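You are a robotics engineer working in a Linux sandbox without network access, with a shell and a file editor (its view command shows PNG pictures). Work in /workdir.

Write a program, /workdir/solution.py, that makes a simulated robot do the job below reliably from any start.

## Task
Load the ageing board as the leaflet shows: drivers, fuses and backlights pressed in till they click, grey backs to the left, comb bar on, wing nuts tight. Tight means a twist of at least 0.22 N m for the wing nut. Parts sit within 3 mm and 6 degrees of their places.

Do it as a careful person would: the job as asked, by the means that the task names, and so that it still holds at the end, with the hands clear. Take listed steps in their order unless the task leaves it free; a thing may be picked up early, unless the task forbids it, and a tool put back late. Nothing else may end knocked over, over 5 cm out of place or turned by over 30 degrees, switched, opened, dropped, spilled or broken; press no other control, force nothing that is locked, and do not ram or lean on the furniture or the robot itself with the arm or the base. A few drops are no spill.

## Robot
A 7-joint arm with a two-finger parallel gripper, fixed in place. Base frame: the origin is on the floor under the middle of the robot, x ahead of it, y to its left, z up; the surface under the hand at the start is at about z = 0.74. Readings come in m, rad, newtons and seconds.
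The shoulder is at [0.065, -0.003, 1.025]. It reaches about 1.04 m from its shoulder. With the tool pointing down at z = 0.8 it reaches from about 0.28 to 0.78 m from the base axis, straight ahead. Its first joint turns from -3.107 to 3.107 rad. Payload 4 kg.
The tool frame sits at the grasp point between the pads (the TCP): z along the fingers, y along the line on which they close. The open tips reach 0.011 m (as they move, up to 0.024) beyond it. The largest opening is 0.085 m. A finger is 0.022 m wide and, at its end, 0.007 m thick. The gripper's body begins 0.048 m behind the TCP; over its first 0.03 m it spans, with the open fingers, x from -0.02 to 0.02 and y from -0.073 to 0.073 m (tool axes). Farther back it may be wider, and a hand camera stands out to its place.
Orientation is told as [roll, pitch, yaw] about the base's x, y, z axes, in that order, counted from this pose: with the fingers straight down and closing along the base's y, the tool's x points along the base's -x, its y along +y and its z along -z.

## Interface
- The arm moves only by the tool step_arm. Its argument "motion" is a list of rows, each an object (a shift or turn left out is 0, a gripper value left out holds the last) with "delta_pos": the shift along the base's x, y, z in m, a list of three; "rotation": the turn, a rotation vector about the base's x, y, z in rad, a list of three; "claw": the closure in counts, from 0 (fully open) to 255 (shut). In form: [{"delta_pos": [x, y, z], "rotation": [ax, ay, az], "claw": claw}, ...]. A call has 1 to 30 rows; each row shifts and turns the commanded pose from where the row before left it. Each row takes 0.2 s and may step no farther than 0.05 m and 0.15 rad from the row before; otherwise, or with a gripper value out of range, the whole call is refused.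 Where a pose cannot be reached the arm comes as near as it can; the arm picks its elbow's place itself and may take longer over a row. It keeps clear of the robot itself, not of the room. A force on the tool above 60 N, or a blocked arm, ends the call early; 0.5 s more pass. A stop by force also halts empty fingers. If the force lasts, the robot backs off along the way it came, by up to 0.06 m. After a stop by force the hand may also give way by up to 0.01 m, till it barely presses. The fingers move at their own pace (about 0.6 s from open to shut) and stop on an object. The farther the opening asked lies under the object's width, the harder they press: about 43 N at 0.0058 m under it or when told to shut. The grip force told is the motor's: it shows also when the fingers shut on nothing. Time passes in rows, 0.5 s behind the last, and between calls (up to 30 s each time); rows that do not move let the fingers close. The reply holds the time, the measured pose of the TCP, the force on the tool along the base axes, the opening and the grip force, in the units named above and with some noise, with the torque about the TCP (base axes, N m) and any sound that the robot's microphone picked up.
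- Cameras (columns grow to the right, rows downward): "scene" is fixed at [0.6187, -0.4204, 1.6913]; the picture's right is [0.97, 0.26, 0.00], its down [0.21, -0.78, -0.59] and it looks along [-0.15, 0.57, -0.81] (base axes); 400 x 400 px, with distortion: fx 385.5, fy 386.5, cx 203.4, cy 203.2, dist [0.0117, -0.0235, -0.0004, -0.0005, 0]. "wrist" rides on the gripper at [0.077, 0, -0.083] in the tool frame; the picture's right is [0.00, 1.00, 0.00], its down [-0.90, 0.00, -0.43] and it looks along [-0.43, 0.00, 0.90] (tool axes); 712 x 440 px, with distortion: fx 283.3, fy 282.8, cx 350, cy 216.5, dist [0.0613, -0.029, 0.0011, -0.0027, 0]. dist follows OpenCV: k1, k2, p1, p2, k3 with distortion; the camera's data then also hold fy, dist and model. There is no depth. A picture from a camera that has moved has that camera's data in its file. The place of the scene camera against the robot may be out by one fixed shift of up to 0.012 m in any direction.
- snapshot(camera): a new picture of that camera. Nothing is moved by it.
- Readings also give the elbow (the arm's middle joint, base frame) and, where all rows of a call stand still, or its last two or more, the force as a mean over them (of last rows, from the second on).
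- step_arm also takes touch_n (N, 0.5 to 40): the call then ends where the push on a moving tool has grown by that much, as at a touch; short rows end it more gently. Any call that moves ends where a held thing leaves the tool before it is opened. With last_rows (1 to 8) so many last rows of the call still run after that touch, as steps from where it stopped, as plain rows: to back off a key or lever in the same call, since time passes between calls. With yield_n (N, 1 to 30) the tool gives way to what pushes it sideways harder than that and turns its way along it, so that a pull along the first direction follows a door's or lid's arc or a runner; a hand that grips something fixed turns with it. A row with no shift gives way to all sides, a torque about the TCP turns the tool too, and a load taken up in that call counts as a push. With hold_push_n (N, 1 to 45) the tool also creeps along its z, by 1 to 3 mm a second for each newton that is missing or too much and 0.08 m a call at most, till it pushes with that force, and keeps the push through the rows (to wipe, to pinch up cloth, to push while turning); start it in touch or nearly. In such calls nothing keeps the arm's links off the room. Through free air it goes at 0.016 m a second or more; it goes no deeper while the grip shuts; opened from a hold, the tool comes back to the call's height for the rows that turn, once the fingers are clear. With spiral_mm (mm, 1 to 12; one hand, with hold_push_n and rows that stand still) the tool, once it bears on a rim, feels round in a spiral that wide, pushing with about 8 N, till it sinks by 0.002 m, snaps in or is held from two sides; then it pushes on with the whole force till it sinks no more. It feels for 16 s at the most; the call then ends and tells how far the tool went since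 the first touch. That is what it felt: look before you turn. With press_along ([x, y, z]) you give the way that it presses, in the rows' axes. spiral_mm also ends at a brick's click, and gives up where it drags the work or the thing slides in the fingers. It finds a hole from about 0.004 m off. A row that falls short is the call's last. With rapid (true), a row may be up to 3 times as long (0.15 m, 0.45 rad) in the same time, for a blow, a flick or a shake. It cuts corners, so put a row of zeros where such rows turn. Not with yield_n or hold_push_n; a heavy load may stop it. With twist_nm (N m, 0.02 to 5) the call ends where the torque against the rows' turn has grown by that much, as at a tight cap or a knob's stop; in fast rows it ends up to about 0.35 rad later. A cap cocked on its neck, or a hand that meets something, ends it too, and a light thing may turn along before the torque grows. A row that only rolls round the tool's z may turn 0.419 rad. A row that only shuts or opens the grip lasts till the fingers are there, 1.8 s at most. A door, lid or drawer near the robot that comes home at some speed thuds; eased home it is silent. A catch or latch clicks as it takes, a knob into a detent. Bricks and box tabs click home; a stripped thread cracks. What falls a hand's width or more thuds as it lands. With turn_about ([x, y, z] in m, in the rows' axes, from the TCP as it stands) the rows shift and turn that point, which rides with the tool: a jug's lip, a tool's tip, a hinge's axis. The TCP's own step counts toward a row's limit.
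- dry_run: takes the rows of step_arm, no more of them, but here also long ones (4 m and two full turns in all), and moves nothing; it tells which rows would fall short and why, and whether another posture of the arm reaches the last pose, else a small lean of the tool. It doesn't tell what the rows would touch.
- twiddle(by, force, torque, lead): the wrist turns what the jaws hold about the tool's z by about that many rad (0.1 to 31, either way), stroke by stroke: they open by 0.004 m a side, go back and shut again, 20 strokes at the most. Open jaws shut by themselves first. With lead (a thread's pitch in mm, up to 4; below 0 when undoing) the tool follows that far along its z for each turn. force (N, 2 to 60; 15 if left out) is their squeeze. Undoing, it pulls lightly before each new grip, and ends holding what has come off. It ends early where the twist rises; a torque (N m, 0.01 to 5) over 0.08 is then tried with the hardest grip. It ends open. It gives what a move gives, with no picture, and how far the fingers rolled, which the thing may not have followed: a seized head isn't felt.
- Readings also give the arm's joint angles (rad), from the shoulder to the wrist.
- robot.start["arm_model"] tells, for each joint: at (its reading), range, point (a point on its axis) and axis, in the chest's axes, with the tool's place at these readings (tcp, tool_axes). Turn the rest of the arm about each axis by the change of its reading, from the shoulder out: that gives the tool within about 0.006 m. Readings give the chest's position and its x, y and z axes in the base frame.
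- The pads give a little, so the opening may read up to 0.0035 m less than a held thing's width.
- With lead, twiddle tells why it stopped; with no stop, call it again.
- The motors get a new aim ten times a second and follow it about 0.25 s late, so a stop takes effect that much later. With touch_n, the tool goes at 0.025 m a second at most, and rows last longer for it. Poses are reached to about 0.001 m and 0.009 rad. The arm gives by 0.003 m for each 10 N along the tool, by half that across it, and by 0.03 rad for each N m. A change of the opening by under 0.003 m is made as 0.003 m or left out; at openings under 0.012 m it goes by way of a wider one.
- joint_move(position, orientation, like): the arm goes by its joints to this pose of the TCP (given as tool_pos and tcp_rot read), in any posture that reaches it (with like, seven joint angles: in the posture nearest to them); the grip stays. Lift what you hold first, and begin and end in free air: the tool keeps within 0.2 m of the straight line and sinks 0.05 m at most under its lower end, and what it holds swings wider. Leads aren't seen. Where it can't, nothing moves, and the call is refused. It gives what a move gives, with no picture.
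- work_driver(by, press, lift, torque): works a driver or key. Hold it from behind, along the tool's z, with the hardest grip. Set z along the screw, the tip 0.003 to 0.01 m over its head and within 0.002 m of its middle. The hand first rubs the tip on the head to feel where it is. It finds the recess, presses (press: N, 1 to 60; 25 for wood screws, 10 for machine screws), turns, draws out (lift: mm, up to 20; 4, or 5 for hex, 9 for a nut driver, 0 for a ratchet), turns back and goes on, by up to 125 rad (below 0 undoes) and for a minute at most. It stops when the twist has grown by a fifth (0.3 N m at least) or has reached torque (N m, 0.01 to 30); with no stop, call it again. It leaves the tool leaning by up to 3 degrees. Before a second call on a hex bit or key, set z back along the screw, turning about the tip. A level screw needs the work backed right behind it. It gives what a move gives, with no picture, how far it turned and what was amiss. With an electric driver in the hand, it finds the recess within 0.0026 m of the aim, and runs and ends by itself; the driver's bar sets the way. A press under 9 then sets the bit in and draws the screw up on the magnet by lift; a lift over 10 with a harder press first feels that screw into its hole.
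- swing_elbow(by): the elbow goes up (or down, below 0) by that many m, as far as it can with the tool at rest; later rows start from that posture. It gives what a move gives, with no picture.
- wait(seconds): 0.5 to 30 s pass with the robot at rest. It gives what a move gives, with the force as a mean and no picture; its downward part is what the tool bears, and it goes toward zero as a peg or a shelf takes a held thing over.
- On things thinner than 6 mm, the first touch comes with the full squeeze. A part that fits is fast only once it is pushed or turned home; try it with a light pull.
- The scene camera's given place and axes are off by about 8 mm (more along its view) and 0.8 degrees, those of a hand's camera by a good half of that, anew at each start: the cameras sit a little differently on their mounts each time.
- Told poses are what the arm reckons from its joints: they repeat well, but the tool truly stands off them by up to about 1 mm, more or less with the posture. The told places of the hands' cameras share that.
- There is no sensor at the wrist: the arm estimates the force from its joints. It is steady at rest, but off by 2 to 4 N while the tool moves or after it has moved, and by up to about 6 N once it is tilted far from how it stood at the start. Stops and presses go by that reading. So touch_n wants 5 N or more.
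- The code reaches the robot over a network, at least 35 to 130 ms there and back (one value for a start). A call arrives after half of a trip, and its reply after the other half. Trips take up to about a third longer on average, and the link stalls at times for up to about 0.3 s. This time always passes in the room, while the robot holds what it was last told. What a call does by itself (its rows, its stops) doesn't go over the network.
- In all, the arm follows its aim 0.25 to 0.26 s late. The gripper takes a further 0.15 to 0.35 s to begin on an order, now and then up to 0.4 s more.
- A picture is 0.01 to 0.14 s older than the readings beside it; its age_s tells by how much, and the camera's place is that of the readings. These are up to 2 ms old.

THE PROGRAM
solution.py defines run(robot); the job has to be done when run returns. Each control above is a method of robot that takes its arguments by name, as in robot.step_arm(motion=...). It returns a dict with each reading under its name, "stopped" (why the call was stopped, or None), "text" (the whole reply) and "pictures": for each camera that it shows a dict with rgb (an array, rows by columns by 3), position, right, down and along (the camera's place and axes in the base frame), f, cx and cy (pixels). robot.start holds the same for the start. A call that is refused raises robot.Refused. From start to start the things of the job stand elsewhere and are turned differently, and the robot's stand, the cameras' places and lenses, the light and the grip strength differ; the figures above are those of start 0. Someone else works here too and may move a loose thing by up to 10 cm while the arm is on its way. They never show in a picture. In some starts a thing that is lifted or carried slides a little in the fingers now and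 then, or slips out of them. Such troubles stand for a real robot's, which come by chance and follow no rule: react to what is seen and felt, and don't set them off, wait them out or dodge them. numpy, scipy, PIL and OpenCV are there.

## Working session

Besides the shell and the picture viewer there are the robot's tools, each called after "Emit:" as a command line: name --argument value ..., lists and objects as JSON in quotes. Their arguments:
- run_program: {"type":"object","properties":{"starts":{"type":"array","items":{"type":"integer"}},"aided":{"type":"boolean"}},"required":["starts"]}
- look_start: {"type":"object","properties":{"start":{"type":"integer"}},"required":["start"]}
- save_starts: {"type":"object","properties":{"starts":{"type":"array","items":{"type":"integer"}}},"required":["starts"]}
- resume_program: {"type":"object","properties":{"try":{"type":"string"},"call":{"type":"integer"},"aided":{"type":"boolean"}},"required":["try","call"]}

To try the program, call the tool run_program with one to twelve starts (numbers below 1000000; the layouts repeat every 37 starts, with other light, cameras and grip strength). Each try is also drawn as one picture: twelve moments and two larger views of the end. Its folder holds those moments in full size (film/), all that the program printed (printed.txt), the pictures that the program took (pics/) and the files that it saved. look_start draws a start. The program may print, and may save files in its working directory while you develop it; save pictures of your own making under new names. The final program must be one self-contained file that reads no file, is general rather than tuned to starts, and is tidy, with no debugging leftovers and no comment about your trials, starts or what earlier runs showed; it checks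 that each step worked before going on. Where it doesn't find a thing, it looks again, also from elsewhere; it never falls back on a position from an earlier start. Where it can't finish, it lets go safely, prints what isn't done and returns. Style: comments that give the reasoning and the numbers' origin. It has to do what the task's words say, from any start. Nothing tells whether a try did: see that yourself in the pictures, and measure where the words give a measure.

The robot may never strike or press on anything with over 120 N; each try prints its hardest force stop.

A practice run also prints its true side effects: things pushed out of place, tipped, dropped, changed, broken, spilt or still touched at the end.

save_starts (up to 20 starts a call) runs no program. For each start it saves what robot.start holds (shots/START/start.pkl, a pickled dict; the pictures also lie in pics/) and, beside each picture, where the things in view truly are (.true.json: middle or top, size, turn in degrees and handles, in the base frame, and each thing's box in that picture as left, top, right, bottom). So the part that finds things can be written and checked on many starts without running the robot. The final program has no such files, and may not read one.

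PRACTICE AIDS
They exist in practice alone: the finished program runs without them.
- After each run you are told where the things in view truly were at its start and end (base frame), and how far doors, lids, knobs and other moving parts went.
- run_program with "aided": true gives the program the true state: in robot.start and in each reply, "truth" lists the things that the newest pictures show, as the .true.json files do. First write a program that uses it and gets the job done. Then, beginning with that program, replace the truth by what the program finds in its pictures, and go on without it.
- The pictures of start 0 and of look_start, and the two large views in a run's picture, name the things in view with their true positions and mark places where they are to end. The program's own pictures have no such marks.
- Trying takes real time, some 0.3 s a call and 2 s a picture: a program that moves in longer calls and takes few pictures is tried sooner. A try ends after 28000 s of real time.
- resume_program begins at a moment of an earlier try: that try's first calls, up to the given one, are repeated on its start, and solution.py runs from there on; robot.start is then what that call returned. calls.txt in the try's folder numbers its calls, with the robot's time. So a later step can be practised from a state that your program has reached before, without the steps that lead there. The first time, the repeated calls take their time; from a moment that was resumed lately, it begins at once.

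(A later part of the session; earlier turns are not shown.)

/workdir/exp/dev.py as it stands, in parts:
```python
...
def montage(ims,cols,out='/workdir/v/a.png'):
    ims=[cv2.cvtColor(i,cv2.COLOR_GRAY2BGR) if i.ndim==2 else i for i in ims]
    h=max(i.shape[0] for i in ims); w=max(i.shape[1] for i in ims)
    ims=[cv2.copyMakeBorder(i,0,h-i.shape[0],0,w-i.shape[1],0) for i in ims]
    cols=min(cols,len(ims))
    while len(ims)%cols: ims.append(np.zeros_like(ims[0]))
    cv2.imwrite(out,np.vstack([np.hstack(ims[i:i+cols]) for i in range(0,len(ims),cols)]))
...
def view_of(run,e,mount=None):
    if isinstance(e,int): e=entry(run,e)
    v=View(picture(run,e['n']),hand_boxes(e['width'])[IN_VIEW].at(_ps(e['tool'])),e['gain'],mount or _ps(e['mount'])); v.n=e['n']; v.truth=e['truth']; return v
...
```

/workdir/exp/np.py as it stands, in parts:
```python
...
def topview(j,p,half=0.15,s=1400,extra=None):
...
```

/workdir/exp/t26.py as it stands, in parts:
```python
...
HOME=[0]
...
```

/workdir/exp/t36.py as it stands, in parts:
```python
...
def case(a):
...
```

```bash
cd /workdir && python sm.py 044 | cut -c1-220 | head -60; cat exp/t62.py; cat exp/x_side.py
```

```text
## 044_start200 t 2108 unwinds 0 forcestops 0 
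  fuse white zone #235: (w5 d9.2 -5>-5H) miss miss miss !does not go in#269 x0.93 (w5 d6.9 -5r6>-5H) 
  fuse orange zone #327: (w5 d10.0 -0>0H) miss 
  left wing nut #610: NOPLAN SHOVE x0.84 NOPLAN SHOVE x0.86 (w37 d2.5 5>67s) SHOVE x0.80 (w37 d2.1 10>10s) x0.78 (w37 d3.5 -5>58s) slip#682 x0.85 (w38 d6.3 -5>-5s) x0.88 (w38 d3.9 60>-33s) x0.83 (w38 d9.1 0>-0H) 
  right wing nut #837: (w38 d3.8 -5>57s) SHOVE x0.80 (w37 d3.6 -0>1s) x0.84 (w37 d3.5 0>64s) slip#889 x0.82 NOPLAN SHOVE x0.90 (w38 d4.7 20>20s) x0.81 (w38 d4.1 -40>54s) x0.80 (w38 d10.7 -0>-0H) 
## 044_start207 t 3586 unwinds 0 forcestops 0 
  white driver #101: (w24 d10.7 0>0s) slip#111 x0.93 (w24 d10.7 -5>-5s) x0.90 (w30 d4.7 65>-25s) x0.92 (w14 d8.8 50>-40H) 
  fuse white zone #271: (w5 d9.2 -5>-5H) slip#280 x0.74 (w19 d4.4 0>0s) x0.67 (w19 d3.2 60>-30s) (w5 d10.0 0>0H) 
  white card 3 #437: (w3 d10.9 0>-0H) slip#443 x0.96 (w38 d10.8 -5>-9H) 
  orange card 2 #555: (w3 d10.9 0>-0H) slip#563 x0.85 NOPLAN NOPLAN NOPLAN NOPLAN SHOVE x0.81 NOPLAN NOPLAN NOPLAN NOPLAN SHOVE x0.84 NOPLAN NOPLAN NOPLAN NOPLAN SHOVE x0.88 NOPLAN ...(w3 d10.5 55>-35H)
  right wing nut #1294: (w38 d2.4 5>66s) SHOVE x0.80 (w38 d6.7 -0>-1s) x0.81 (w38 d4.3 -40>53s) x0.75 (w38 d10.7 -0>-0H) 
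## 044_start208 t 1661 unwinds 0 forcestops 0 
## 044_start226 t 1601 unwinds 0 forcestops 0 
  green driver #140: (w24 d10.5 10>10s) x0.98 (w30 d6.1 5>5s) slip#172 x0.98 (w24 d8.8 55>-35H) 
  left wing nut #567: (w38 d7.2 20>-42s) x0.81 (w38 d10.7 0>-0H) !is not where it was#592 x0.82 (w38 d10.7 -0>-0H) 
## 044_start227 t 1834 unwinds 0 forcestops 0 
  left wing nut #558: NOPLAN SHOVE x0.81 (w37 d2.5 -30>-28s) SHOVE x0.72 (w37 d3.3 -5>58s) !is not in the fingers as i#588 x0.86 (w38 d3.7 -35>58s) !is not in the fingers as i#612 x0.83 (w38 d5.7 -5>-5s) x0.83 (w38 d4.3 
## 044_start233 t 1776 unwinds 0 forcestops 0 
  fuse orange zone #317: (w5 d5.0 -0>-0H) slip#323 x0.91 (w5 d6.9 -5r5>-5H) 
  orange card 3 #512: (w3 d10.9 -0>-0H) slip#521 x0.92 (w38 d1.6 -30>60s) (w3 d10.9 -15>-15H) 
## 044_start236 t 2220 unwinds 0 forcestops 0 
  white driver #86: NOPLAN (w22 d3.2 55>-35s) (w18 d10.7 15>15H) x0.71 (w22 d3.2 55>-35s) x0.91 (w14 d11.0 -40>50H) 
  green driver #160: (w24 d10.8 -5>-5s) x0.98 (w30 d4.5 50>-40s) slip#194 x0.69 (w14 d11.0 15>15s) x0.90 (w14 d10.9 50>-40H) slip#245 x0.90 (w14 d10.9 50>-40H) 
  comb bar #656: (w24 d7.0 0>-0H) slip#665 x0.91 (w24 d7.0 -0>-0H) !is not all the way down#703 x0.86 (w24 d6.8 0>-0H) !is not all the way down#736 x0.85 (w24 d6.0 5>5H) !is not all the way down#773 x0.84 (w24 d6.8 -0>0H
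  comb bar #915: x0.86 (w24 d6.9 0>-0H) !is not all the way down#947 x0.83 (w24 d6.9 0>-0H) !is not all the way down#980 x0.83 (w24 d6.3 -5>-5H) !is not all the way down#1017 x0.84 (w24 d6.0 -5>-5H) !is not all the way d
## 044_start238 t 1697 unwinds 0 forcestops 0 
## 044_start243 t 1797 unwinds 0 forcestops 0 
  orange card 3 #485: (w3 d10.9 -0>-0H) slip#493 x0.93 (w38 d1.7 -30>60s) (w3 d10.6 5>5H) 
  left spacer tube #546: (w18 d10.9 -0>-0H) slip#554 x0.71 (w18 d10.9 -10>-10H) 
## 044_start244 t 1820 unwinds 0 forcestops 0 
  right wing nut #743: (w38 d2.0 -40>22s) SHOVE x0.83 (w38 d6.2 -0>-1s) x0.90 (w38 d4.4 55>-38s) x0.81 (w38 d10.7 -0>-0H) 
## 044_start245 t 1569 unwinds 0 forcestops 0 
## 044_start272 t 2159 unwinds 0 forcestops 0 
  white driver #96: NOPLAN (w30 d5.6 10>10s) (w18 d11.0 10>10H) x0.70 (w30 d5.6 10>10s) x0.98 (w30 d4.5 50>-40s) x0.94 (w14 d10.8 -40>50H) 
  fuse white zone #312: (w5 d9.2 -5>-5H) slip#320 x0.73 NOPLAN NOPLAN NOPLAN NOPLAN SHOVE x0.72 NOPLAN NOPLAN NOPLAN NOPLAN SHOVE x0.81 (w19 d3.7 -0>-5s) x0.74 (w19 d3.0 50>-40s) (w5 d8.6 -10>-10H) !is not in the fingers
  comb bar #743: (w24 d6.2 -5>-5H) slip#750 x0.78 (w24 d5.7 -10>-10H) 
# righting plans for random fallen bars
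quiet=1
exec(open('/workdir/exp/t36.py').read())
rng=np.random.default_rng(0); last=None; cnt=collections.Counter()
for run,n,kind,col in cases(runs_of(44,39),'refit'):
    if kind is not BAR or last==run: continue
    last=run
    j=state(run,n); b=j.bench; p=[p for p in b.parts if p.kind is BAR][0]
    for roll in (180,180,90,-90):
        while True:
            R=b.board.R@turn(UP*rng.normal()*0.3)@turn(EX*roll*DEG)
            pose=BAR.resting(R,b.board(mm(rng.uniform(-80,80),rng.uniform(-210,-70),-21.5)))
            if not BAR.boxes.at(pose.raised(MM)).meets(b.known(p)+b.tops()): break
        p.pose=pose; P=Planner(j.mover,p,b.board); t=time.time(); r=P.righting(0); t=time.time()-t
        s=''
        if r:
            g,end=r; a=pose@g.hand; c=end@g.hand
            s='d=%.1f yaw %.0f lean %.0f -> yaw %.0f lean %.0f roll %.0f at %s'%(g.depth*1e3,wrap(stance(a)[0]-bearing(a.p))/DEG,stance(a)[1]/DEG,wrap(stance(c)[0]-bearing(c.p))/DEG,stance(c)[1]/DEG,np.arcsin(c.y[2])/DEG,(b.board.inv()(end.p)*1e3).round())
        cnt[abs(roll),bool(r)]+=1
        print(run,roll,pp(b.board.inv()@pose),s or 'NONE','%.1fs'%t)
print(cnt)
_adv=Job.advance; _once=[1]
def side_plan(self,part):
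    b=self.bench; K=self.arm.kinematics; P=Planner(self.mover,part,b.board); opts=[]
    for g in P.grasps(in_metres([(EY,24,(x,0,7),6) for x in (-140,140)]),SHIFTS[:1],0):
        for a,s,x in itertools.product(range(0,360,10),(1,-1),(450,500)):
            R=b.board.R@turn(UP*a*DEG)@turn(EX*s*90*DEG)
            e=pose_with(R,mm(np.sign(g.hand.p[0])*140,0,7),b.board(mm(x,-272,-9.5))); t=e@g.hand
            if b.inland(e.p)>0.03 and b.inland(hand_boxes(0.03).at(t).corners()).max()<-0.006 and not BAR.boxes.at(e).grown(0.01).meets(b.tops()+b.known(part)):
                opts.append((float(K.strain(t.p,t.R))+g.cost,len(opts),g,e))
    return min(opts)
def _adv2(self,part,slot,chance,stir):
    if part.kind is NUT: raise KeyboardInterrupt
    if part.kind is BAR and _once:
        _once.pop(); c,_,g,e=side_plan(self,part); note('  best',c)
        self.pick(part,g,0.3); self.carry(e.raised(0.03)); self.arm.lower(self.arm.aim.p[2]-0.03,5); self.arm.grip(0.05)
        self.arm.move(self.arm.aim.shifted(-0.04*self.arm.aim.z),step=0.01); self.arm.climb(self.bench.table+0.15); self.part=None; part.doubt(e); return False
    return _adv(self,part,slot,chance,stir)
Job.advance=_adv2
_w=Job.work
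def _w2(s):
    try: _w(s)
    except KeyboardInterrupt: pass
Job.work=_w2
```

```bash
cd /workdir && python sm.py 044 | grep -A5 start207 | grep "orange card" | cut -c1-2500; cat exp/t52.py; cat ev.sh; ./ev.sh 044_start207 "shove\|SHOVE\|slot\|trouble" 200 | sed -n 1,80p
```

```text
  orange card 2 #555: (w3 d10.9 0>-0H) slip#563 x0.85 NOPLAN NOPLAN NOPLAN NOPLAN SHOVE x0.81 NOPLAN NOPLAN NOPLAN NOPLAN SHOVE x0.84 NOPLAN NOPLAN NOPLAN NOPLAN SHOVE x0.88 NOPLAN ...(w3 d10.5 55>-35H)
# t52.py run:n ... : plan and top view for a case
quiet=1
exec(open('/workdir/exp/t36.py').read())
ims=[]
for a in sys.argv[1:]:
    j,p,slot=case(a); b=j.bench; HOME[0]=b.board@slot.pose; P=Planner(j.mover,p,HOME[0])
    G=list(grasps_of(p.kind,p.pose,b.under(p.middle)[2],p.kind.grips+p.kind.spare_grips,SHIFTS))
    print(a,p.kind.name,pp(p.pose),'z',p.pose.z,'spots',[(s[:2]*1e3).round() for s in P.spots],len(G),collections.Counter(why(P,g,p.pose) for g in G).most_common(5),show(P.plan(0),p))
    for g in sorted((g for g in G if P.works(g,p.pose)),key=lambda g:g.cost)[:14]:
        t=p.pose@g.hand; print('   cost %.1f w %.1f d %.1f yaw %.0f lean %.0f'%(g.cost,g.width*1e3,g.depth*1e3,wrap(stance(t)[0]-bearing(t.p))/DEG,stance(t)[1]/DEG),'ang to axis %.0f'%(np.arccos(-g.hand.z[2])/DEG))
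    ims.append(topview(j,p,0.3,1200))
montage(ims,2)
#!/bin/sh
# ev.sh run from-pattern [width]: events only
sed -n "/$2/,\$p" /workdir/runs/$1/log.txt | grep -v "^    #" | sed 's/ ([0-9].[0-9]s)//; s/  */ /g' | cut -c1-${3:-170}
```

```bash
cd /workdir && ./ev.sh 044_start207 "orange card 2\|orange backlight 2" 170 | grep -v "NOPLAN" | sed -n 1,70p
```

```text
== orange backlight 2
 plan backlight w=3/14 d=10.9 yaw -23 lean 0 roll 0 -> HOME yaw 24 lean -0 at [ 508. -228. 763.] tilt 0
 refit #557 backlight share 0.90 moved [ 0.6 -0.8 -0. ] rot [ 1.8 0. -0. ] 
 !! Mover.go: Trouble('a move was stopped: stopped in row 6: the held thing left the tool; the commanded pose is now the measured one')
 !! Job.line_up: Trouble('a move was stopped: stopped in row 6: the held thing left the tool; the commanded pose is now the measured one')
 !! Job.insert: Trouble('a move was stopped: stopped in row 6: the held thing left the tool; the commanded pose is now the measured one')
PRINT At the orange backlight 2: a move was stopped: stopped in row 6: the held thing left the tool; the commanded pose is now the measured one.
 recovered likely [529.7 74.5 744.3] [0.1 0. 1.5]
 examine for orange backlight at [530. 73. 787.]
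 match #568 orange backlight g=1 n=0 score 0.05 [527.5 71.8 742.6] [-1.2 1.8 -0.3] 
 match #568 orange backlight g=20 n=164 score 0.49 [506.6 144.8 757.7] [ 0.1 39. 90.1] 
 match #568 orange backlight g=120 n=0 score 0.85 [506.5 144.8 757.5] [ 0. 39. 89.8] 
 ENTER orange backlight [506.5 144.8 757.5] [ 0. 39. 89.8]
 plan NONE [506.5 144.8 757.5] [ 0. 39. 89.8]
 plan NONE [506.5 144.8 757.5] [ 0. 39. 89.8]
 plan NONE [506.5 144.8 757.5] [ 0. 39. 89.8]
 plan NONE [506.5 144.8 757.5] [ 0. 39. 89.8]
 blocker None (14.6s)
 drag ('[503.1 44.8 782.9] [ 89.4 8.5 171.5]', array([ 0., 20., 0.]))
 examine for orange backlight at [507. 122. 758.]
 match #583 orange backlight g=1 n=0 score 0.48 [512.5 168.2 757. ] [-5.7 38.7 90.5] 
 match #583 orange backlight g=20 n=157 score 0.55 [512.2 157.1 757.7] [-6.1 43.7 89.8] 
 match #583 orange backlight g=120 n=0 score 0.81 [512.2 157.1 757.7] [-6.1 43.7 89.8] 
 ENTER orange backlight [512.2 157.1 757.7] [-6.1 43.7 89.8]
 plan NONE [512.2 157.1 757.7] [-6.1 43.7 89.8] (13.6s)
 plan NONE [512.2 157.1 757.7] [-6.1 43.7 89.8] (11.9s)
 plan NONE [512.2 157.1 757.7] [-6.1 43.7 89.8] (10.1s)
 plan NONE [512.2 157.1 757.7] [-6.1 43.7 89.8]
 blocker None (31.7s)
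 drag ('[507.8 68.8 793.7] [ -0. 0. 180.]', array([ 0., 120., 0.]))
 examine for orange backlight at [508. 235. 758.]
 match #597 orange backlight g=1 n=0 score -0.34 [507.4 276.3 743. ] [-14. 38.6 66.1] 
 match #597 orange backlight g=120 n=0 score 0.84 [505.7 159.5 757.9] [ 1.1 41.2 89.8] 
 ENTER orange backlight [505.7 159.5 757.9] [ 1.1 41.2 89.8]
 plan NONE [505.7 159.5 757.9] [ 1.1 41.2 89.8] (11.6s)
 plan NONE [505.7 159.5 757.9] [ 1.1 41.2 89.8] (14.4s)
 plan NONE [505.7 159.5 757.9] [ 1.1 41.2 89.8] (16.2s)
 plan NONE [505.7 159.5 757.9] [ 1.1 41.2 89.8] (13.2s)
 blocker None (43.8s)
 drag ('[506.6 162. 794.5] [ -0. 0. 180.]', array([ -0., -70., 0.]))
 examine for orange backlight at [507. 47. 758.]
 match #613 orange backlight g=1 n=0 score -0.40 [503.3 -8. 757.2] [178.8 -38.3 88.2] 
 match #613 orange backlight g=20 n=3 score -0.21 [514.3 42.1 754.7] [-25. 83. 28.5] 
 match #613 orange backlight g=120 n=0 score 0.88 [508.5 156.8 758.1] [-1.4 42. 90.3] 
 ENTER orange backlight [508.5 156.8 758.1] [-1.4 42. 90.3]
 plan NONE [508.5 156.8 758.1] [-1.4 42. 90.3] (15.9s)
 plan NONE [508.5 156.8 758.1] [-1.4 42. 90.3] (13.3s)
 plan NONE [508.5 156.8 758.1] [-1.4 42. 90.3] (10.5s)
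 plan NONE [508.5 156.8 758.1] [-1.4 42. 90.3] (16.8s)
 blocker None (40.6s)
 drag ('[476.3 106.1 794.1] [ 15. 0. 180.]', array([18., 5., 0.]))
 examine for orange backlight at [526. 119. 758.]
 match #627 orange backlight g=1 n=0 score -0.13 [525.5 164.2 752.1] [175.3 -45.8 -82.8] 
 match #627 orange backlight g=20 n=178 score 0.59 [507. 157. 758.1] [ 0.5 43.1 89.8] 
 match #627 orange backlight g=120 n=0 score 0.75 [506.6 157.1 757.7] [ 0.6 40. 90.3] 
 match #627 orange backlight g=120 n=0 score 0.25 [389.3 251. 767.8] [70.6 4.1 55.1] 
 ENTER orange backlight [506.6 157.1 757.7] [ 0.6 40. 90.3]
 plan NONE [506.6 157.1 757.7] [ 0.6 40. 90.3] (18.9s)
 plan NONE [506.6 157.1 757.7] [ 0.6 40. 90.3] (14.0s)
 plan NONE [506.6 157.1 757.7] [ 0.6 40. 90.3] (15.5s)
 plan NONE [506.6 157.1 757.7] [ 0.6 40. 90.3] (11.9s)
 blocker None (41.3s)
 drag ('[534. 72.4 775.5] [ 59.4 -10.4 -173.9]', array([-16., 10., 0.]))
 examine for orange backlight at [490. 124. 758.]
 match #642 orange backlight g=1 n=0 score 0.05 [496. 164. 756.] [-11.2 47.4 87. ] 
 match #642 orange backlight g=20 n=133 score 0.46 [510.7 161.4 747.3] [-8.5 8.2 89.2] 
 match #642 orange backlight g=120 n=0 score 0.96 [515.1 160.8 757.4] [-8.6 43.5 89.7] 
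 ENTER orange backlight [515.1 160.8 757.4] [-8.6 43.5 89.7]
 plan NONE [515.1 160.8 757.4] [-8.6 43.5 89.7]
 plan NONE [515.1 160.8 757.4] [-8.6 43.5 89.7] (11.0s)
```

```bash
cd /workdir && ./ev.sh 044_start207 "orange backlight 2" 170 | grep "ENTER\|drag\|plan back\|PRINT\|==" | sed -n 1,120p | cut -c1-130; ls runs/044_start207/pics | wc -l; ls runs/044_start207/pics | sed -n 150,170p; sed -n 1,60p exp/dev.py
```

```text
== orange backlight 2
 plan backlight w=3/14 d=10.9 yaw -23 lean 0 roll 0 -> HOME yaw 24 lean -0 at [ 508. -228. 763.] tilt 0
PRINT At the orange backlight 2: a move was stopped: stopped in row 6: the held thing left the tool; the commanded pose is now the
 ENTER orange backlight [506.5 144.8 757.5] [ 0. 39. 89.8]
 drag ('[503.1 44.8 782.9] [ 89.4 8.5 171.5]', array([ 0., 20., 0.]))
 ENTER orange backlight [512.2 157.1 757.7] [-6.1 43.7 89.8]
 drag ('[507.8 68.8 793.7] [ -0. 0. 180.]', array([ 0., 120., 0.]))
 ENTER orange backlight [505.7 159.5 757.9] [ 1.1 41.2 89.8]
 drag ('[506.6 162. 794.5] [ -0. 0. 180.]', array([ -0., -70., 0.]))
 ENTER orange backlight [508.5 156.8 758.1] [-1.4 42. 90.3]
 drag ('[476.3 106.1 794.1] [ 15. 0. 180.]', array([18., 5., 0.]))
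 ENTER orange backlight [506.6 157.1 757.7] [ 0.6 40. 90.3]
 drag ('[534. 72.4 775.5] [ 59.4 -10.4 -173.9]', array([-16., 10., 0.]))
 ENTER orange backlight [515.1 160.8 757.4] [-8.6 43.5 89.7]
 drag ('[513.7 120. 793.5] [-75. 0. 180.]', array([-21., -6., 0.]))
 ENTER orange backlight [500.4 161.8 757.8] [ 6.1 43.3 89.4]
 drag ('[505.3 158.6 793.9] [ -0. 0. 180.]', array([ -0., -55., 0.]))
 ENTER orange backlight [506.3 159.9 757.6] [ 1. 41.6 90.4]
 drag ('[506.8 64.5 793.7] [ -0. 0. 180.]', array([ 0., 120., 0.]))
 ENTER orange backlight [505.1 168.4 757.7] [ 2. 42.6 90.2]
 drag ('[506.5 72.9 793.8] [ -0. 0. 180.]', array([ 0., 120., 0.]))
 ENTER orange backlight [504.3 173.3 757.9] [ 2.6 43. 90. ]
 drag ('[506.2 175.8 794.1] [ -0. 0. 180.]', array([ -0., -91., 0.]))
 ENTER orange backlight [516.9 165.3 759. ] [-9.7 43.8 90.2]
 drag ('[515.3 117.8 794.8] [ 135. 0. -180.]', array([-16., 16., 0.]))
 ENTER orange backlight [510.9 166.9 757.5] [-3.9 42.4 89.6]
 drag ('[475.1 91.3 793.8] [ 45. 0. 180.]', array([11., 11., 0.]))
 ENTER orange backlight [499.8 173.3 758.2] [ 6.1 44. 90.2]
 drag ('[511.2 127.1 793.9] [-120. 0. -180.]', array([-16., 10., 0.]))
 ENTER orange backlight [497.5 173.2 757.8] [ 8. 43.5 90.1]
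 drag ('[475. 102.8 793.8] [ 45. 0. 180.]', array([13., 13., 0.]))
 ENTER orange backlight [503.7 173.4 757.9] [ 2.7 42.1 89.9]
 drag ('[505.8 77. 794.3] [ -0. 0. 180.]', array([ 0., 120., 0.]))
 ENTER orange backlight [507.4 183.1 757.3] [-0.3 42. 89.8]
 drag ('[507.3 87.6 793.7] [ -0. 0. 180.]', array([ 0., 120., 0.]))
 ENTER orange backlight [507.4 191.5 757.4] [-0.2 42. 89.8]
 drag ('[507.3 194. 793.8] [ -0. 0. 180.]', array([ -0., -109., 0.]))
 ENTER orange backlight [506.4 190.5 758.2] [ 0.8 41.3 90.5]
 drag ('[475.6 116.9 794.2] [ 45. 0. 180.]', array([13., 13., 0.]))
 ENTER orange backlight [507. 191.7 757.7] [ 0.1 41.5 90.2]
 drag ('[507. 96.2 794. ] [ -0. 0. 180.]', array([ 0., 120., 0.]))
 ENTER orange backlight [504.2 199.5 757.5] [ 5.4 43.2 89.5]
 drag ('[516.7 126.3 793.6] [ 15. 0. 180.]', array([-10., 39., 0.]))
 ENTER orange backlight [508.2 199.8 756.9] [-2. 41.8 89.9]
 drag ('[506.8 202.4 793.3] [ -0. 0. 180.]', array([ -0., -115., 0.]))
 ENTER orange backlight [504.8 194.2 758.5] [ 4.5 41.9 90.6]
 drag ('[540.8 132.8 769.3] [-120. 0. -180.]', array([-16., 10., 0.]))
 ENTER orange backlight [510.1 198.3 758.8] [-9.8 46.8 90.2]
 plan backlight w=3/14 d=4.4 yaw 64 lean -27 roll 43 -> stage yaw 92 lean -20 at [516. 415. 762.] tilt 90 (13.9s)
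 ENTER orange backlight [516.4 415. 758.8] [34.8 90. 89.6]
 plan backlight w=3/14 d=8.7 yaw 95 lean 55 roll -0 -> HOME yaw -155 lean -35 at [ 508. -228. 763.] tilt 0
PRINT At the orange backlight 2: a move was stopped: stopped in row 5: the held thing left the tool; the commanded pose is now the
 ENTER orange backlight [518.9 412.5 758.8] [32.9 90. 88.3]
 plan backlight w=3/14 d=6.2 yaw 95 lean 55 roll 0 -> HOME yaw -155 lean -35 at [ 508. -228. 763.] tilt 0
PRINT At the orange backlight 2: the orange backlight 2 does not go in.
 ENTER orange backlight [513.6 420.7 758.8] [-129.2 90. -73.8]
 plan backlight w=3/14 d=10.5 yaw 94 lean 55 roll 0 -> HOME yaw -155 lean -35 at [ 508. -228. 763.] tilt 0
== orange backlight 3
 plan backlight w=3/14 d=10.9 yaw -17 lean 0 roll 0 -> HOME yaw 26 lean -0 at [ 508. -254. 763.] tilt 0
== left spacer tube
== right spacer tube
== comb bar
== left wing nut
 ENTER white wing nut [601.7 -45.4 739.8] [174.3 -0. 0. ]
== right wing nut
 drag ('[ 406.8 -434.6 773. ] [-75. 0. 180.]', array([ 31., -116., 0.]))
 ENTER white wing nut [ 442.2 -568.9 751.7] [ 160.1 0.4 -120.1]
 ENTER white wing nut [ 349.1 -620.7 751.7] [ 89.3 0.5 -120.9]
 ENTER white wing nut [ 356. -619.2 739.8] [92.4 -0. -0. ]
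PRINT The board is loaded.
478
1268_wrist.png
128_wrist.json
128_wrist.png
1377_wrist.json
1377_wrist.png
1379_wrist.json
1379_wrist.png
1381_wrist.json
1381_wrist.png
1383_wrist.json
1383_wrist.png
1391_wrist.json
1391_wrist.png
1398_wrist.json
1398_wrist.png
1400_wrist.json
1400_wrist.png
1402_wrist.json
1402_wrist.png
1405_wrist.json
1405_wrist.png
import pickle,glob,sys,time
for f in sorted(glob.glob('/workdir/src/*.py')): exec(compile(open(f).read(),f,'exec'))
np.set_printoptions(suppress=True,linewidth=170,precision=3)
@functools.lru_cache(None)
def loadlog(run): return pickle.load(open(f'/workdir/runs/{run}/log.pkl','rb'))
def rpose(r): return Pose(r['tool_pos'],Rotation.from_euler('xyz',r['tcp_rot']).as_matrix()@TOOL_DOWN)
def mkview(l,gain=1,mount=Pose()): return View(l[1],hand_boxes(l[2]['width'])[IN_VIEW].at(rpose(l[2])),gain,mount)
def draw(view,model,pose,s=2,crop=None,col=(0,0,255),im=None,screens=Boxes.around(),mid=None):
    if im is None: im=cv2.resize(np.clip(view.rgb[:,:,::-1],0,255).astype('u1'),None,fx=s,fy=s,interpolation=cv2.INTER_CUBIC)
    pts,*_=model.outline(view,pose,screens,1.0)
    for p in view.pixels(pose(pts)):
        q=np.rint((p+0.5)*s-0.5).astype(int)
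        if 0<=q[0]<im.shape[1] and 0<=q[1]<im.shape[0]: im[q[1],q[0]]=col
    if crop:
        c=(view.pixels(pose(model.start.mean(0) if mid is None else mid))*s).astype(int); im=cv2.copyMakeBorder(im,crop,crop,crop,crop,0)
        c=np.clip(c,0,[im.shape[1]-2*crop,im.shape[0]-2*crop]); im=im[c[1]:c[1]+2*crop,c[0]:c[0]+2*crop]
    return im
def montage(ims,cols,out='/workdir/v/a.png'):
    ims=[cv2.cvtColor(i,cv2.COLOR_GRAY2BGR) if i.ndim==2 else i for i in ims]
    h=max(i.shape[0] for i in ims); w=max(i.shape[1] for i in ims)
    ims=[cv2.copyMakeBorder(i,0,h-i.shape[0],0,w-i.shape[1],0) for i in ims]
    cols=min(cols,len(ims))
    while len(ims)%cols: ims.append(np.zeros_like(ims[0]))
    cv2.imwrite(out,np.vstack([np.hstack(ims[i:i+cols]) for i in range(0,len(ims),cols)]))
def pp(P): return '%s %s'%(np.round(P.p*1e3,1),np.round(Rotation.from_matrix(P.R).as_euler('ZYX',degrees=True),1))
import warnings; warnings.filterwarnings('ignore',message='Gimbal')
import json
from PIL import Image
KINDS={k.name:k for k in (DRIVER,FUSE,CARD,TUBE,BAR,NUT)}
def _ps(o): return None if o is None else Pose(o[1],o[2])
def entry(run,n):
    return [e for e in loadlog(run) if e['n']<=n][-1]
@functools.lru_cache(None)
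def _pics(run): return [(f[:-5],json.load(open(f))) for f in sorted(glob.glob(f'/workdir/runs/{run}/pics/*_wrist.json'),key=lambda f:int(f.split('/')[-1].split('_')[0]))[1:]]
def picture(run,n):
    L=loadlog(run); k=[e['n'] for e in L].index(n); P=_pics(run)
    f,d=P[k] if len(P)==len(L) else min(P,key=lambda p:np.linalg.norm(p[1]['position']-_ps(L[k]['tool'])(CAMERA)))
    assert np.linalg.norm(d['position']-_ps(L[k]['tool'])(CAMERA))<0.003
    return dict(d,rgb=np.array(Image.open(f+'.png').convert('RGB')))
def view_of(run,e,mount=None):
    if isinstance(e,int): e=entry(run,e)
    v=View(picture(run,e['n']),hand_boxes(e['width'])[IN_VIEW].at(_ps(e['tool'])),e['gain'],mount or _ps(e['mount'])); v.n=e['n']; v.truth=e['truth']; return v
class FakeRobot:
    class Refused(Exception): pass
    def __init__(s,k=0): s.start=pickle.load(open(f'/workdir/shots/{k}/start.pkl','rb'))
def _rim(r):
    if r is None or hasattr(r,'equations'): return r
    if r.shape[1]==2: return ConvexHull(r)
    P=np.array([np.linalg.solve([a[:2],c[:2]],[-a[2],-c[2]]) for a,c in itertools.combinations(r,2) if abs(np.linalg.det([a[:2],c[:2]]))>1e-9])
    return ConvexHull(P[(P@r[:,:2].T+r[:,2]).max(1)<1e-7])
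def state(run,n):
    e=entry(run,n); j=Job(FakeRobot()); b=j.bench
    b.board,b.plate,b.rack,b.leaflet=map(_ps,e['fix']); b.table=e['table']; b.rim=_rim(e['rim']); b.zone_colours=e['zones']
    b.specks,b.speck_colours=e['specks'][0].astype(float),e['specks'][1].astype(int)
    for name,col,pose,fit_ in e['parts']:
        p=Part(KINDS[name],col,_ps(pose)); p.fitted=fit_; b.parts.append(p)
    t=_ps(e['tool']); j.arm.aim=t; j.arm.reply=dict(j.arm.reply,tool_pos=t.p,tcp_rot=Rotation.from_matrix(t.R@TOOL_DOWN).as_euler('xyz'),width=e['width'])
    j.eyes.mount=_ps(e['mount'])
    if e['held']: j.held=_ps(e['held'][1])
    return j
```

```bash
cd /workdir && cat > exp/t70.py <<'E'
quiet=1
exec(open('/workdir/exp/t36.py').read())
ims=[]
for n in (568,583,642):
    v=view_of('044_start207',n); ims.append(np.clip(v.rgb[:,:,::-1],0,255).astype('u1'))
j,p,slot=case('044s207:568'); HOME[0]=j.bench.board@slot.pose
ims.append(cv2.resize(topview(j,p,0.3,1200),(440,440)))
montage(ims,2)
E
python exp/t70.py; python exp/t52.py 044s207:568 044s207:583 | cut -c1-400; python exp/t70.py; cat exp/t36.py
```

```text
044s207:568 backlight [506.5 144.8 757.5] [-0.  39.  89.8] z [ 0.002 -1.     0.003] spots [array([700., 160.]), array([560., 380.]), array([700., 260.]), array([360., 380.]), array([660., 360.]), array([ 360., -660.]), array([ 460., -620.])] 2690 [('hit:body+knuckle+l1+l2+l3+pad+wrist', 441), ('hit:l1+l2+l3+pad', 363), ('hit:cam+l1+l2+l3+pad', 276), ('hit:l1+l2+pad', 229), ('hit:l1+l2+l3+pad+wrist
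044s207:583 backlight [512.2 157.1 757.7] [-6.1 43.7 89.8] z [-0.104 -0.995  0.003] spots [array([700., 160.]), array([560., 380.]), array([700., 260.]), array([360., 380.]), array([660., 360.]), array([ 360., -660.]), array([ 460., -620.])] 9704 [('hit:body+knuckle+l1+l2+l3+pad', 1561), ('hit:body+knuckle+l1+l2+l3+pad+wrist', 1463), ('hit:l1+l2+l3+pad', 939), ('hit:body+l1+l2+l3+pad', 868), ('hit
# t36.py run:n ... : why there is no plan (first NOPLAN at or after picture n)
__name__='x'
import os
exec(open('/workdir/exp/np.py').read()); exec(open('/workdir/exp/t26.py').read().split("exec(open('/workdir/exp/dev.py').read())")[1].split("if __name__")[0])
def case(a):
    run,n=a.split(':'); run=run.replace('s','_start'); n=int(n); k=None
    for l in open(f'/workdir/runs/{run}/log.txt'):
        m=re.match(r'    #(\d+) picture',l)
        if m: k=int(m[1])
        if l.startswith('== '): slot=l[3:].strip()
        if l.startswith('  ENTER') and k>=n: break
    ns=[e['n'] for e in loadlog(run) if e['n']>=k]
    return scene(run,k,slot,parse_pose(l))
if 'quiet' not in globals():
  ims=[]
  for a in sys.argv[1:]:
    j,p,slot=case(a); b=j.bench; HOME[0]=b.board@slot.pose; P=Planner(j.mover,p,HOME[0])
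    G=list(grasps_of(p.kind,p.pose,b.under(p.middle)[2],p.kind.grips+p.kind.spare_grips,SHIFTS))
    t=time.time(); d=P.topple() or P.shove(); t=time.time()-t
    print(a,p.kind.name,pp(p.pose),'spots',len(P.spots),'holders',len(b.empty_holders(p)),len(G),collections.Counter(why(P,g,p.pose) for g in G).most_common(5),show(P.plan(0),p),d and ((d[1]*1e3).round(),round(stance(d[0])[1]/DEG)),'%.0fs'%t)
    im=topview(j,p,float(os.environ.get("W",0.15)),float(os.environ.get("S",1100)),d and p.kind.boxes.at(p.pose.shifted(d[1]))+hand_boxes(MM)[[0,4,9]].at(d[0])); cv2.putText(im,a,(5,20),0,0.5,(0,0,255),1); ims.append(im)
  montage(ims,4)
```

View /workdir/v/a.png

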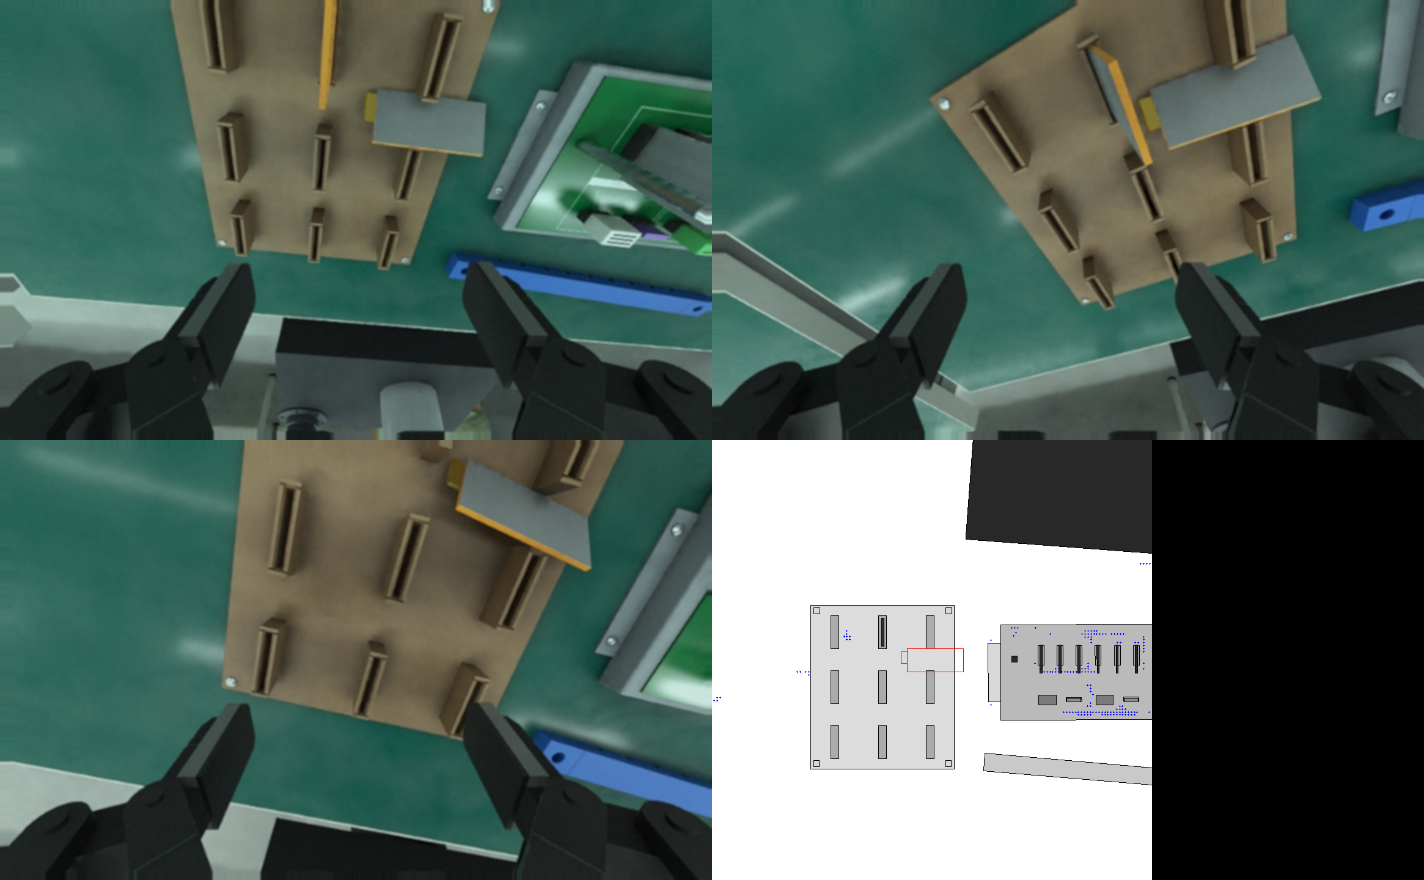

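```bash
cd /workdir && python exp/t52.py 044s207:568 044s207:583 044s207:642| cut -c1-900; sed -n 1,190p src/40_things.py
```

```text
044s207:568 backlight [506.5 144.8 757.5] [-0.  39.  89.8] z [ 0.002 -1.     0.003] spots [array([700., 160.]), array([560., 380.]), array([700., 260.]), array([360., 380.]), array([660., 360.]), array([ 360., -660.]), array([ 460., -620.])] 2690 [('hit:body+knuckle+l1+l2+l3+pad+wrist', 441), ('hit:l1+l2+l3+pad', 363), ('hit:cam+l1+l2+l3+pad', 276), ('hit:l1+l2+pad', 229), ('hit:l1+l2+l3+pad+wrist', 180)] None
044s207:583 backlight [512.2 157.1 757.7] [-6.1 43.7 89.8] z [-0.104 -0.995  0.003] spots [array([700., 160.]), array([560., 380.]), array([700., 260.]), array([360., 380.]), array([660., 360.]), array([ 360., -660.]), array([ 460., -620.])] 9704 [('hit:body+knuckle+l1+l2+l3+pad', 1561), ('hit:body+knuckle+l1+l2+l3+pad+wrist', 1463), ('hit:l1+l2+l3+pad', 939), ('hit:body+l1+l2+l3+pad', 868), ('hit:l1+l2+pad', 635)] None
044s207:642 backlight [515.1 160.8 757.4] [-8.6 43.5 89.7] z [-0.146 -0.989  0.004] spots [array([700., 160.]), array([560., 380.]), array([700., 260.]), array([360., 380.]), array([660., 360.]), array([ 360., -660.]), array([ 460., -620.])] 9710 [('hit:body+knuckle+l1+l2+l3+pad', 1785), ('hit:body+knuckle+l1+l2+l3+pad+wrist', 1476), ('hit:body+l1+l2+l3+pad', 1264), ('hit:l1+l2+l3+pad', 948), ('hit:l1+l2+pad', 582)] None


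# ---------------------------------------------------------------- the things of the job
# All sizes are in mm, measured in the hand camera's pictures by fitting these same models.
# A fixture's frame lies in the middle of its top, with x to the right and y away from the robot.

COLOURS = ("white", "green", "orange")      # the leaflet's order
ZONES = (-78, 0, 78)
CARD_SOCKETS = [x + dx for x in ZONES for dx in (-26, 0, 26)]
STUDS = (-140, 140)
BOARD_HEIGHT, PLATE_HEIGHT = 21.5, 4        # of the tops over the table
SOCKET_HEIGHT, STUD_HEIGHT = 10, 106
PITCH = 1.25 * MM                           # of the studs' M8 thread


class Fixture:
    """A thing that stays put: its model, the box it stands on, and the boxes of what stands on that."""

    def __init__(self, marks, base, fittings):
        self.model, self.base, self.fittings = Model(marks), Boxes.around(base), Boxes.around(*fittings)


SOCKETS = ([centred(x - 17, -37, 11.3, 3.15, (0, SOCKET_HEIGHT)) for x in ZONES]
           + [centred(x + 19, -37, 10.5, 2.85, (0, SOCKET_HEIGHT)) for x in ZONES]
           + [centred(x, 23, 4.1, 13.3, (0, SOCKET_HEIGHT)) for x in CARD_SOCKETS])
STRIPES = [centred(x, -9.1, 37, 3.1, (-0.02, 0)) for x in ZONES]
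PRINT = centred(0, 0, 150, 60, (-0.02, 0))
BOARD = Fixture([(s, DARK) for s in SOCKETS] + [(PRINT, GREENER)]
                + [(centred(x, -5, 37.25, 50.9, (-0.02, 0)), LINE) for x in ZONES],
                centred(0, 0, 159, 65, (-BOARD_HEIGHT, 0)),
                SOCKETS + [rod(x, 18, (0, STUD_HEIGHT), 4) for x in STUDS]
                + [centred(x, 0, 10, 40, (-BOARD_HEIGHT, -15)) for x in (-166, 166)])      # its feet

PLATE_TOP, RACK_TOP = centred(0, 0, 87.85, 107.3, (-PLATE_HEIGHT, 0)), centred(0, 0, 97.8, 111.8, (-PLATE_HEIGHT, 0))
FUSE_SEATS = [flat_pose(mm(x, -31.6, 3)) for x in (-55, 0, 55)]
TUBE_SEATS = [flat_pose(mm(x, 74.4, 0)) for x in (-40, 40)]
CARD_SEATS = [flat_pose(mm(x, y, 0), 90 * DEG) for x in (65, 0, -65) for y in (-75, 0, 75)]
PLATE = Fixture([(PLATE_TOP, REDDER)], PLATE_TOP,
                [centred(x, y, 11.8, 3.7, (0, 10)) for x in (-55, 0, 55) for y in (18, -30.6)]
                + [rod(x, y, (0, z), 3.5) for x in (-40, 40) for y, z in ((-77.5, 5), (74.4, 20))]      # pegs
                + [rod(x, y, (0, 2), 4) for x in (-80, 80) for y in (-99, 99)])                         # screws
RACK = Fixture([(RACK_TOP, REDDER)], RACK_TOP,
               [seat(centred(0, 0, 22.7, 5.2, (0, 24.5))) for seat in CARD_SEATS]
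               + [rod(x, y, (0, 2), 4) for x in (-90, 90) for y in (-104, 104)])

# The leaflet is an A3 panel that leans back by 30 degrees on a flat foot. Its frame lies on the
# table under the middle of its lower edge.
PANEL = Boxes.around(box((-211, 211), (0, 300), (-6, 0))).at(Pose(mm(0, 0, 5), turn(EX * 60 * DEG)))
LEAFLET = Model([(PANEL.corners()[0], PALER)])
LEAFLET_BOXES = PANEL + Boxes.around(box((-211, 211), (0, 200), (0, 6)))


def skin(solids, count):
    """Points spread evenly over the surfaces of convex solids, and the normals there."""
    hulls = [ConvexHull(solid) for solid in solids]
    faces = np.vstack([hull.points[hull.simplices] for hull in hulls])
    areas = np.cumsum(np.linalg.norm(np.cross(faces[:, 1] - faces[:, 0], faces[:, 2] - faces[:, 0]), axis=1))
    k = np.searchsorted(areas, (np.arange(count) + 0.5) / count * areas[-1])
    shares = np.random.default_rng(0).dirichlet((1, 1, 1), count)
    return np.einsum("nk,nki->ni", shares, faces[k]), np.vstack([hull.equations[:, :3] for hull in hulls])[k]


def in_metres(grips):
    return [(axis, width * MM, mm(*point), bite * MM) for axis, width, point, bite in grips]


class Kind:
    """A kind of part. Its frame has the origin under its foot, z up as it is fitted, x its long way.

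    body, blade: convex solids. The body has the part's colour; the blade, if any, goes into a socket.
    grips: (axis to close along, width, point to hold, how far the pads may reach past that point).
    spare_grips: more of them, good only for moving the part about.
    rests: the turns from upright (in degrees about its x, y and z in turn) in which it can lie on a flat top.
    twins: the number of turns about z that leave it the same.
    slant: how far from its z the hand may point when it is fitted, in degrees.
    play: how far it can lean in its holder, in degrees.
    shiny: whether it is of bare metal, which mirrors its surroundings.
    """

    def __init__(self, name, body, blade, grips, rests, twins, slant, play=0, shiny=False, spare_grips=()):
        self.name, self.slant, self.play, self.shiny, solids = name, slant * DEG, play, shiny, body + blade
        self.clicks, (self.skin, self.normals), self.shell = bool(blade), skin(body, 240), skin(solids, 6000)[0]
        self.model, self.boxes = Model([(s, ANY) for s in solids]), Boxes.around(*solids)
        self.corners = np.vstack(solids)
        self.middle = (self.corners.min(0) + self.corners.max(0)) / 2
        self.radius = np.linalg.norm(self.corners - self.middle, axis=1).max()
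        self.grips, self.spare_grips = in_metres(grips), in_metres(spare_grips)
        self.rests = list(Rotation.from_euler("XYZ", rests, degrees=True).as_matrix())
        self.lies = self.rests + [np.eye(3)] * ((0, 0, 0) not in rests)       # a holder keeps it upright
        # The half turns that leave the body as it is, though not the blade.
        self.flips = [Pose().turned(axis * np.pi, np.vstack(body).mean(0)) for axis in (0 * UP, EX, EY, UP)]
        self.twins = [flat_pose((0, 0, 0), a) for a in np.arange(twins) * 2 * np.pi / twins]

    def showing(self, normals, to_eye):
        """How much the points of its skin count in a view. Where metal mirrors the table, they hardly do."""
        facing = np.maximum(normals @ to_eye, 0)
        return facing * np.where(self.shiny & (2 * facing * normals[..., 2] < to_eye[2] + 0.1), 0.15, 1)

    def resting(self, R, point):
        """The pose with axes R that has its middle over `point` and its lowest corner level with it."""
        return pose_with(R, self.middle, point - UP * ((self.corners - self.middle) @ R[2]).min())

    def lying(self, point, yaw):
        """The part at rest over the point, in each way that it can lie and at each turn from `yaw` on."""
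        step = 90 if self.radius > 0.03 else 20       # a long part's direction is plain to see
        return [self.resting(turn(UP * (yaw + more * DEG)) @ R, point) for R in self.lies
                for more in range(0, 360 // len(self.twins) if abs(R[2, 2]) > 0.99 else 360, step)]


WING = [(8.1, 2.4), (12.15, 3.3), (18.8, 13.1), (17.6, 20.2), (12.3, 20.2), (6.9, 11.65)]
DRIVER = Kind("driver", [centred(0, 0, 11.8, 6.75, (8.1, 29.8))], [centred(0, 0, 8, 0.6, (0, 8.1))],
              [(EX, 24, (0, 0, 20), 9), (EY, 14, (0, 0, 20), 9), (UP, 30, (0, 0, 15), 6)],
              [(90, 0, 0), (0, 90, 0), (180, 0, 0)], twins=2, slant=60, spare_grips=[(UP, 21.7, (0, 0, 19), 3)])
FUSE = Kind("fuse", [centred(0, 0, 9.5, 2.5, (7, 20))], [centred(0, 0, 7.3, 0.4, (0, 7))],
            [(EY, 5, (0, 0, 15.5), 5.5), (EX, 19, (0, 0, 14.5), 4)],
            [(90, 0, 0), (0, 90, 0), (180, 0, 0)], twins=2, slant=60, play=8)
# A backlight's grey back is on its +y side; its tab is 5 mm off the middle, so it has no twin.
CARD = Kind("backlight", [centred(0, 0, 19, 1.5, (8, 85))], [centred(5, 0, 10, 0.6, (0, 8))],
            [(EY, 3, (5, 0, 76), 7), (EX, 38, (0, 0, 76), 8)],
            [(90, 0, 0), (-90, 0, 0), (0, 90, 0), (0, -90, 0)], twins=1, slant=75, play=2,
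            spare_grips=[(EX, 38, (0, 0, z), 7) for z in (46, 17)]
            + [(EY, 3, (x, 0, z), 5) for x in (-13, 13) for z in (76, 46, 17)])
EITHER_WAY = [Pose(), flat_pose((0, 0, 0), np.pi)]
TUBE = Kind("spacer tube", [rod(0, 0, (0, 82), 9)], [], [(EX, 18, (0, 0, 72), 8)],
            [(0, 0, 0), (90, 0, 0)], twins=12, slant=75, shiny=True,
            spare_grips=[(EX, 18, (0, 0, z), 7) for z in (41, 10)])
BAR = Kind("comb bar", [centred(0, 0, 153, 12, (0, 14))], [], [(EY, 24, (0, 0, 10.5), 3.5)],
           [(0, 0, 0), (90, 0, 0)], twins=2, slant=25)
NUT = Kind("wing nut", [rod(0, 0, (0, 10.4), 8)] + [mm(*[(s * x, y, z) for x, z in WING for y in (-2, 2)])
                                                     for s in (-1, 1)], [],
           [(EX, 37.6, (0, 0, 13.5), 8)],
           [(0, 0, 0), (90, 0, 0), (90, 0, 17), (90, 0, -17), (121.4, 0, 0), (180, 0, 0)], twins=2, slant=3,
           shiny=True, spare_grips=[(EY, 16, (0, 0, 5), 4)])


class Part:
    """One part. Its pose is None while its place is not known, and while it is in the hand."""

    def __init__(self, kind, colour, pose=None):
        self.kind, self.colour, self.pose = kind, colour, pose
        self.likely = None          # the pose to look for it in first
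        self.fitted = False
        self.given_up = 0           # how often
        self.pushes = []            # where it lay each time it was pushed, and which way that was
        self.measured = False       # in depth, by several pictures; else its holder gave the pose

    def doubt(self, likely):
        """The part has to be looked for before it is handled again."""
        self.pose, self.likely = None, likely

    def in_vain(self, way, end):
        """How much a push along `way` to `end` undoes earlier ones, or repeats those that did not move the part."""
        return sum(np.exp(-span(end - start) / 0.012) + 3 * (span(self.middle - start) < 8 * MM and way @ other > 0.8)
                   for start, other in self.pushes)

    @property
    def colours(self):
        return {self.colour, "white"} if self.kind is CARD else {self.colour}      # grey counts as white

    @property
    def seated(self):
        """Whether it stands in a holder or a socket; nothing else keeps a part upright on its blade."""
        return self.kind.clicks and self.pose.tilt < 15 * DEG

    @property
    def middle(self):
        return self.pose(self.kind.middle)


class Slot:
    """A place on the board: the pose of the part that is home there, and the height (mm) of the
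    socket or stud at which the part's foot first meets it."""

    def __init__(self, name, kind, colour, place, mouth, yaw=0.0):
        self.name, self.kind, self.colour = name, kind, colour
        self.pose, self.depth = flat_pose(mm(*place), yaw), (mouth - place[2]) * MM


def leaflet_steps(zone_colours):
    """The slots in the leaflet's order. In each zone the driver is on the left and the fuse on the
    right; a backlight turned by 90 degrees has its grey back to the left."""
    zones = [(colour, ZONES[zone_colours.index(colour)]) for colour in COLOURS]
    ends = list(zip(("left", "right"), STUDS))
    return ([Slot(f"{c} driver", DRIVER, c, (x - 17, -38, 2), SOCKET_HEIGHT) for c, x in zones]
            + [Slot(f"fuse of the {c} zone", FUSE, "purple", (x + 19, -38, 3), SOCKET_HEIGHT) for c, x in zones]
            + [Slot(f"{c} backlight {k + 1}", CARD, c, (x + 26 * (k - 1), 18, 2), SOCKET_HEIGHT, 90 * DEG)
               for c, x in zones for k in range(3)]
            + [Slot(f"{end} spacer tube", TUBE, "white", (x, 18, 0), STUD_HEIGHT) for end, x in ends]
            + [Slot("comb bar", BAR, "blue", (0, 18, 82), STUD_HEIGHT)]
            + [Slot(f"{end} wing nut", NUT, "white", (x, 18, 96), STUD_HEIGHT) for end, x in ends])
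```

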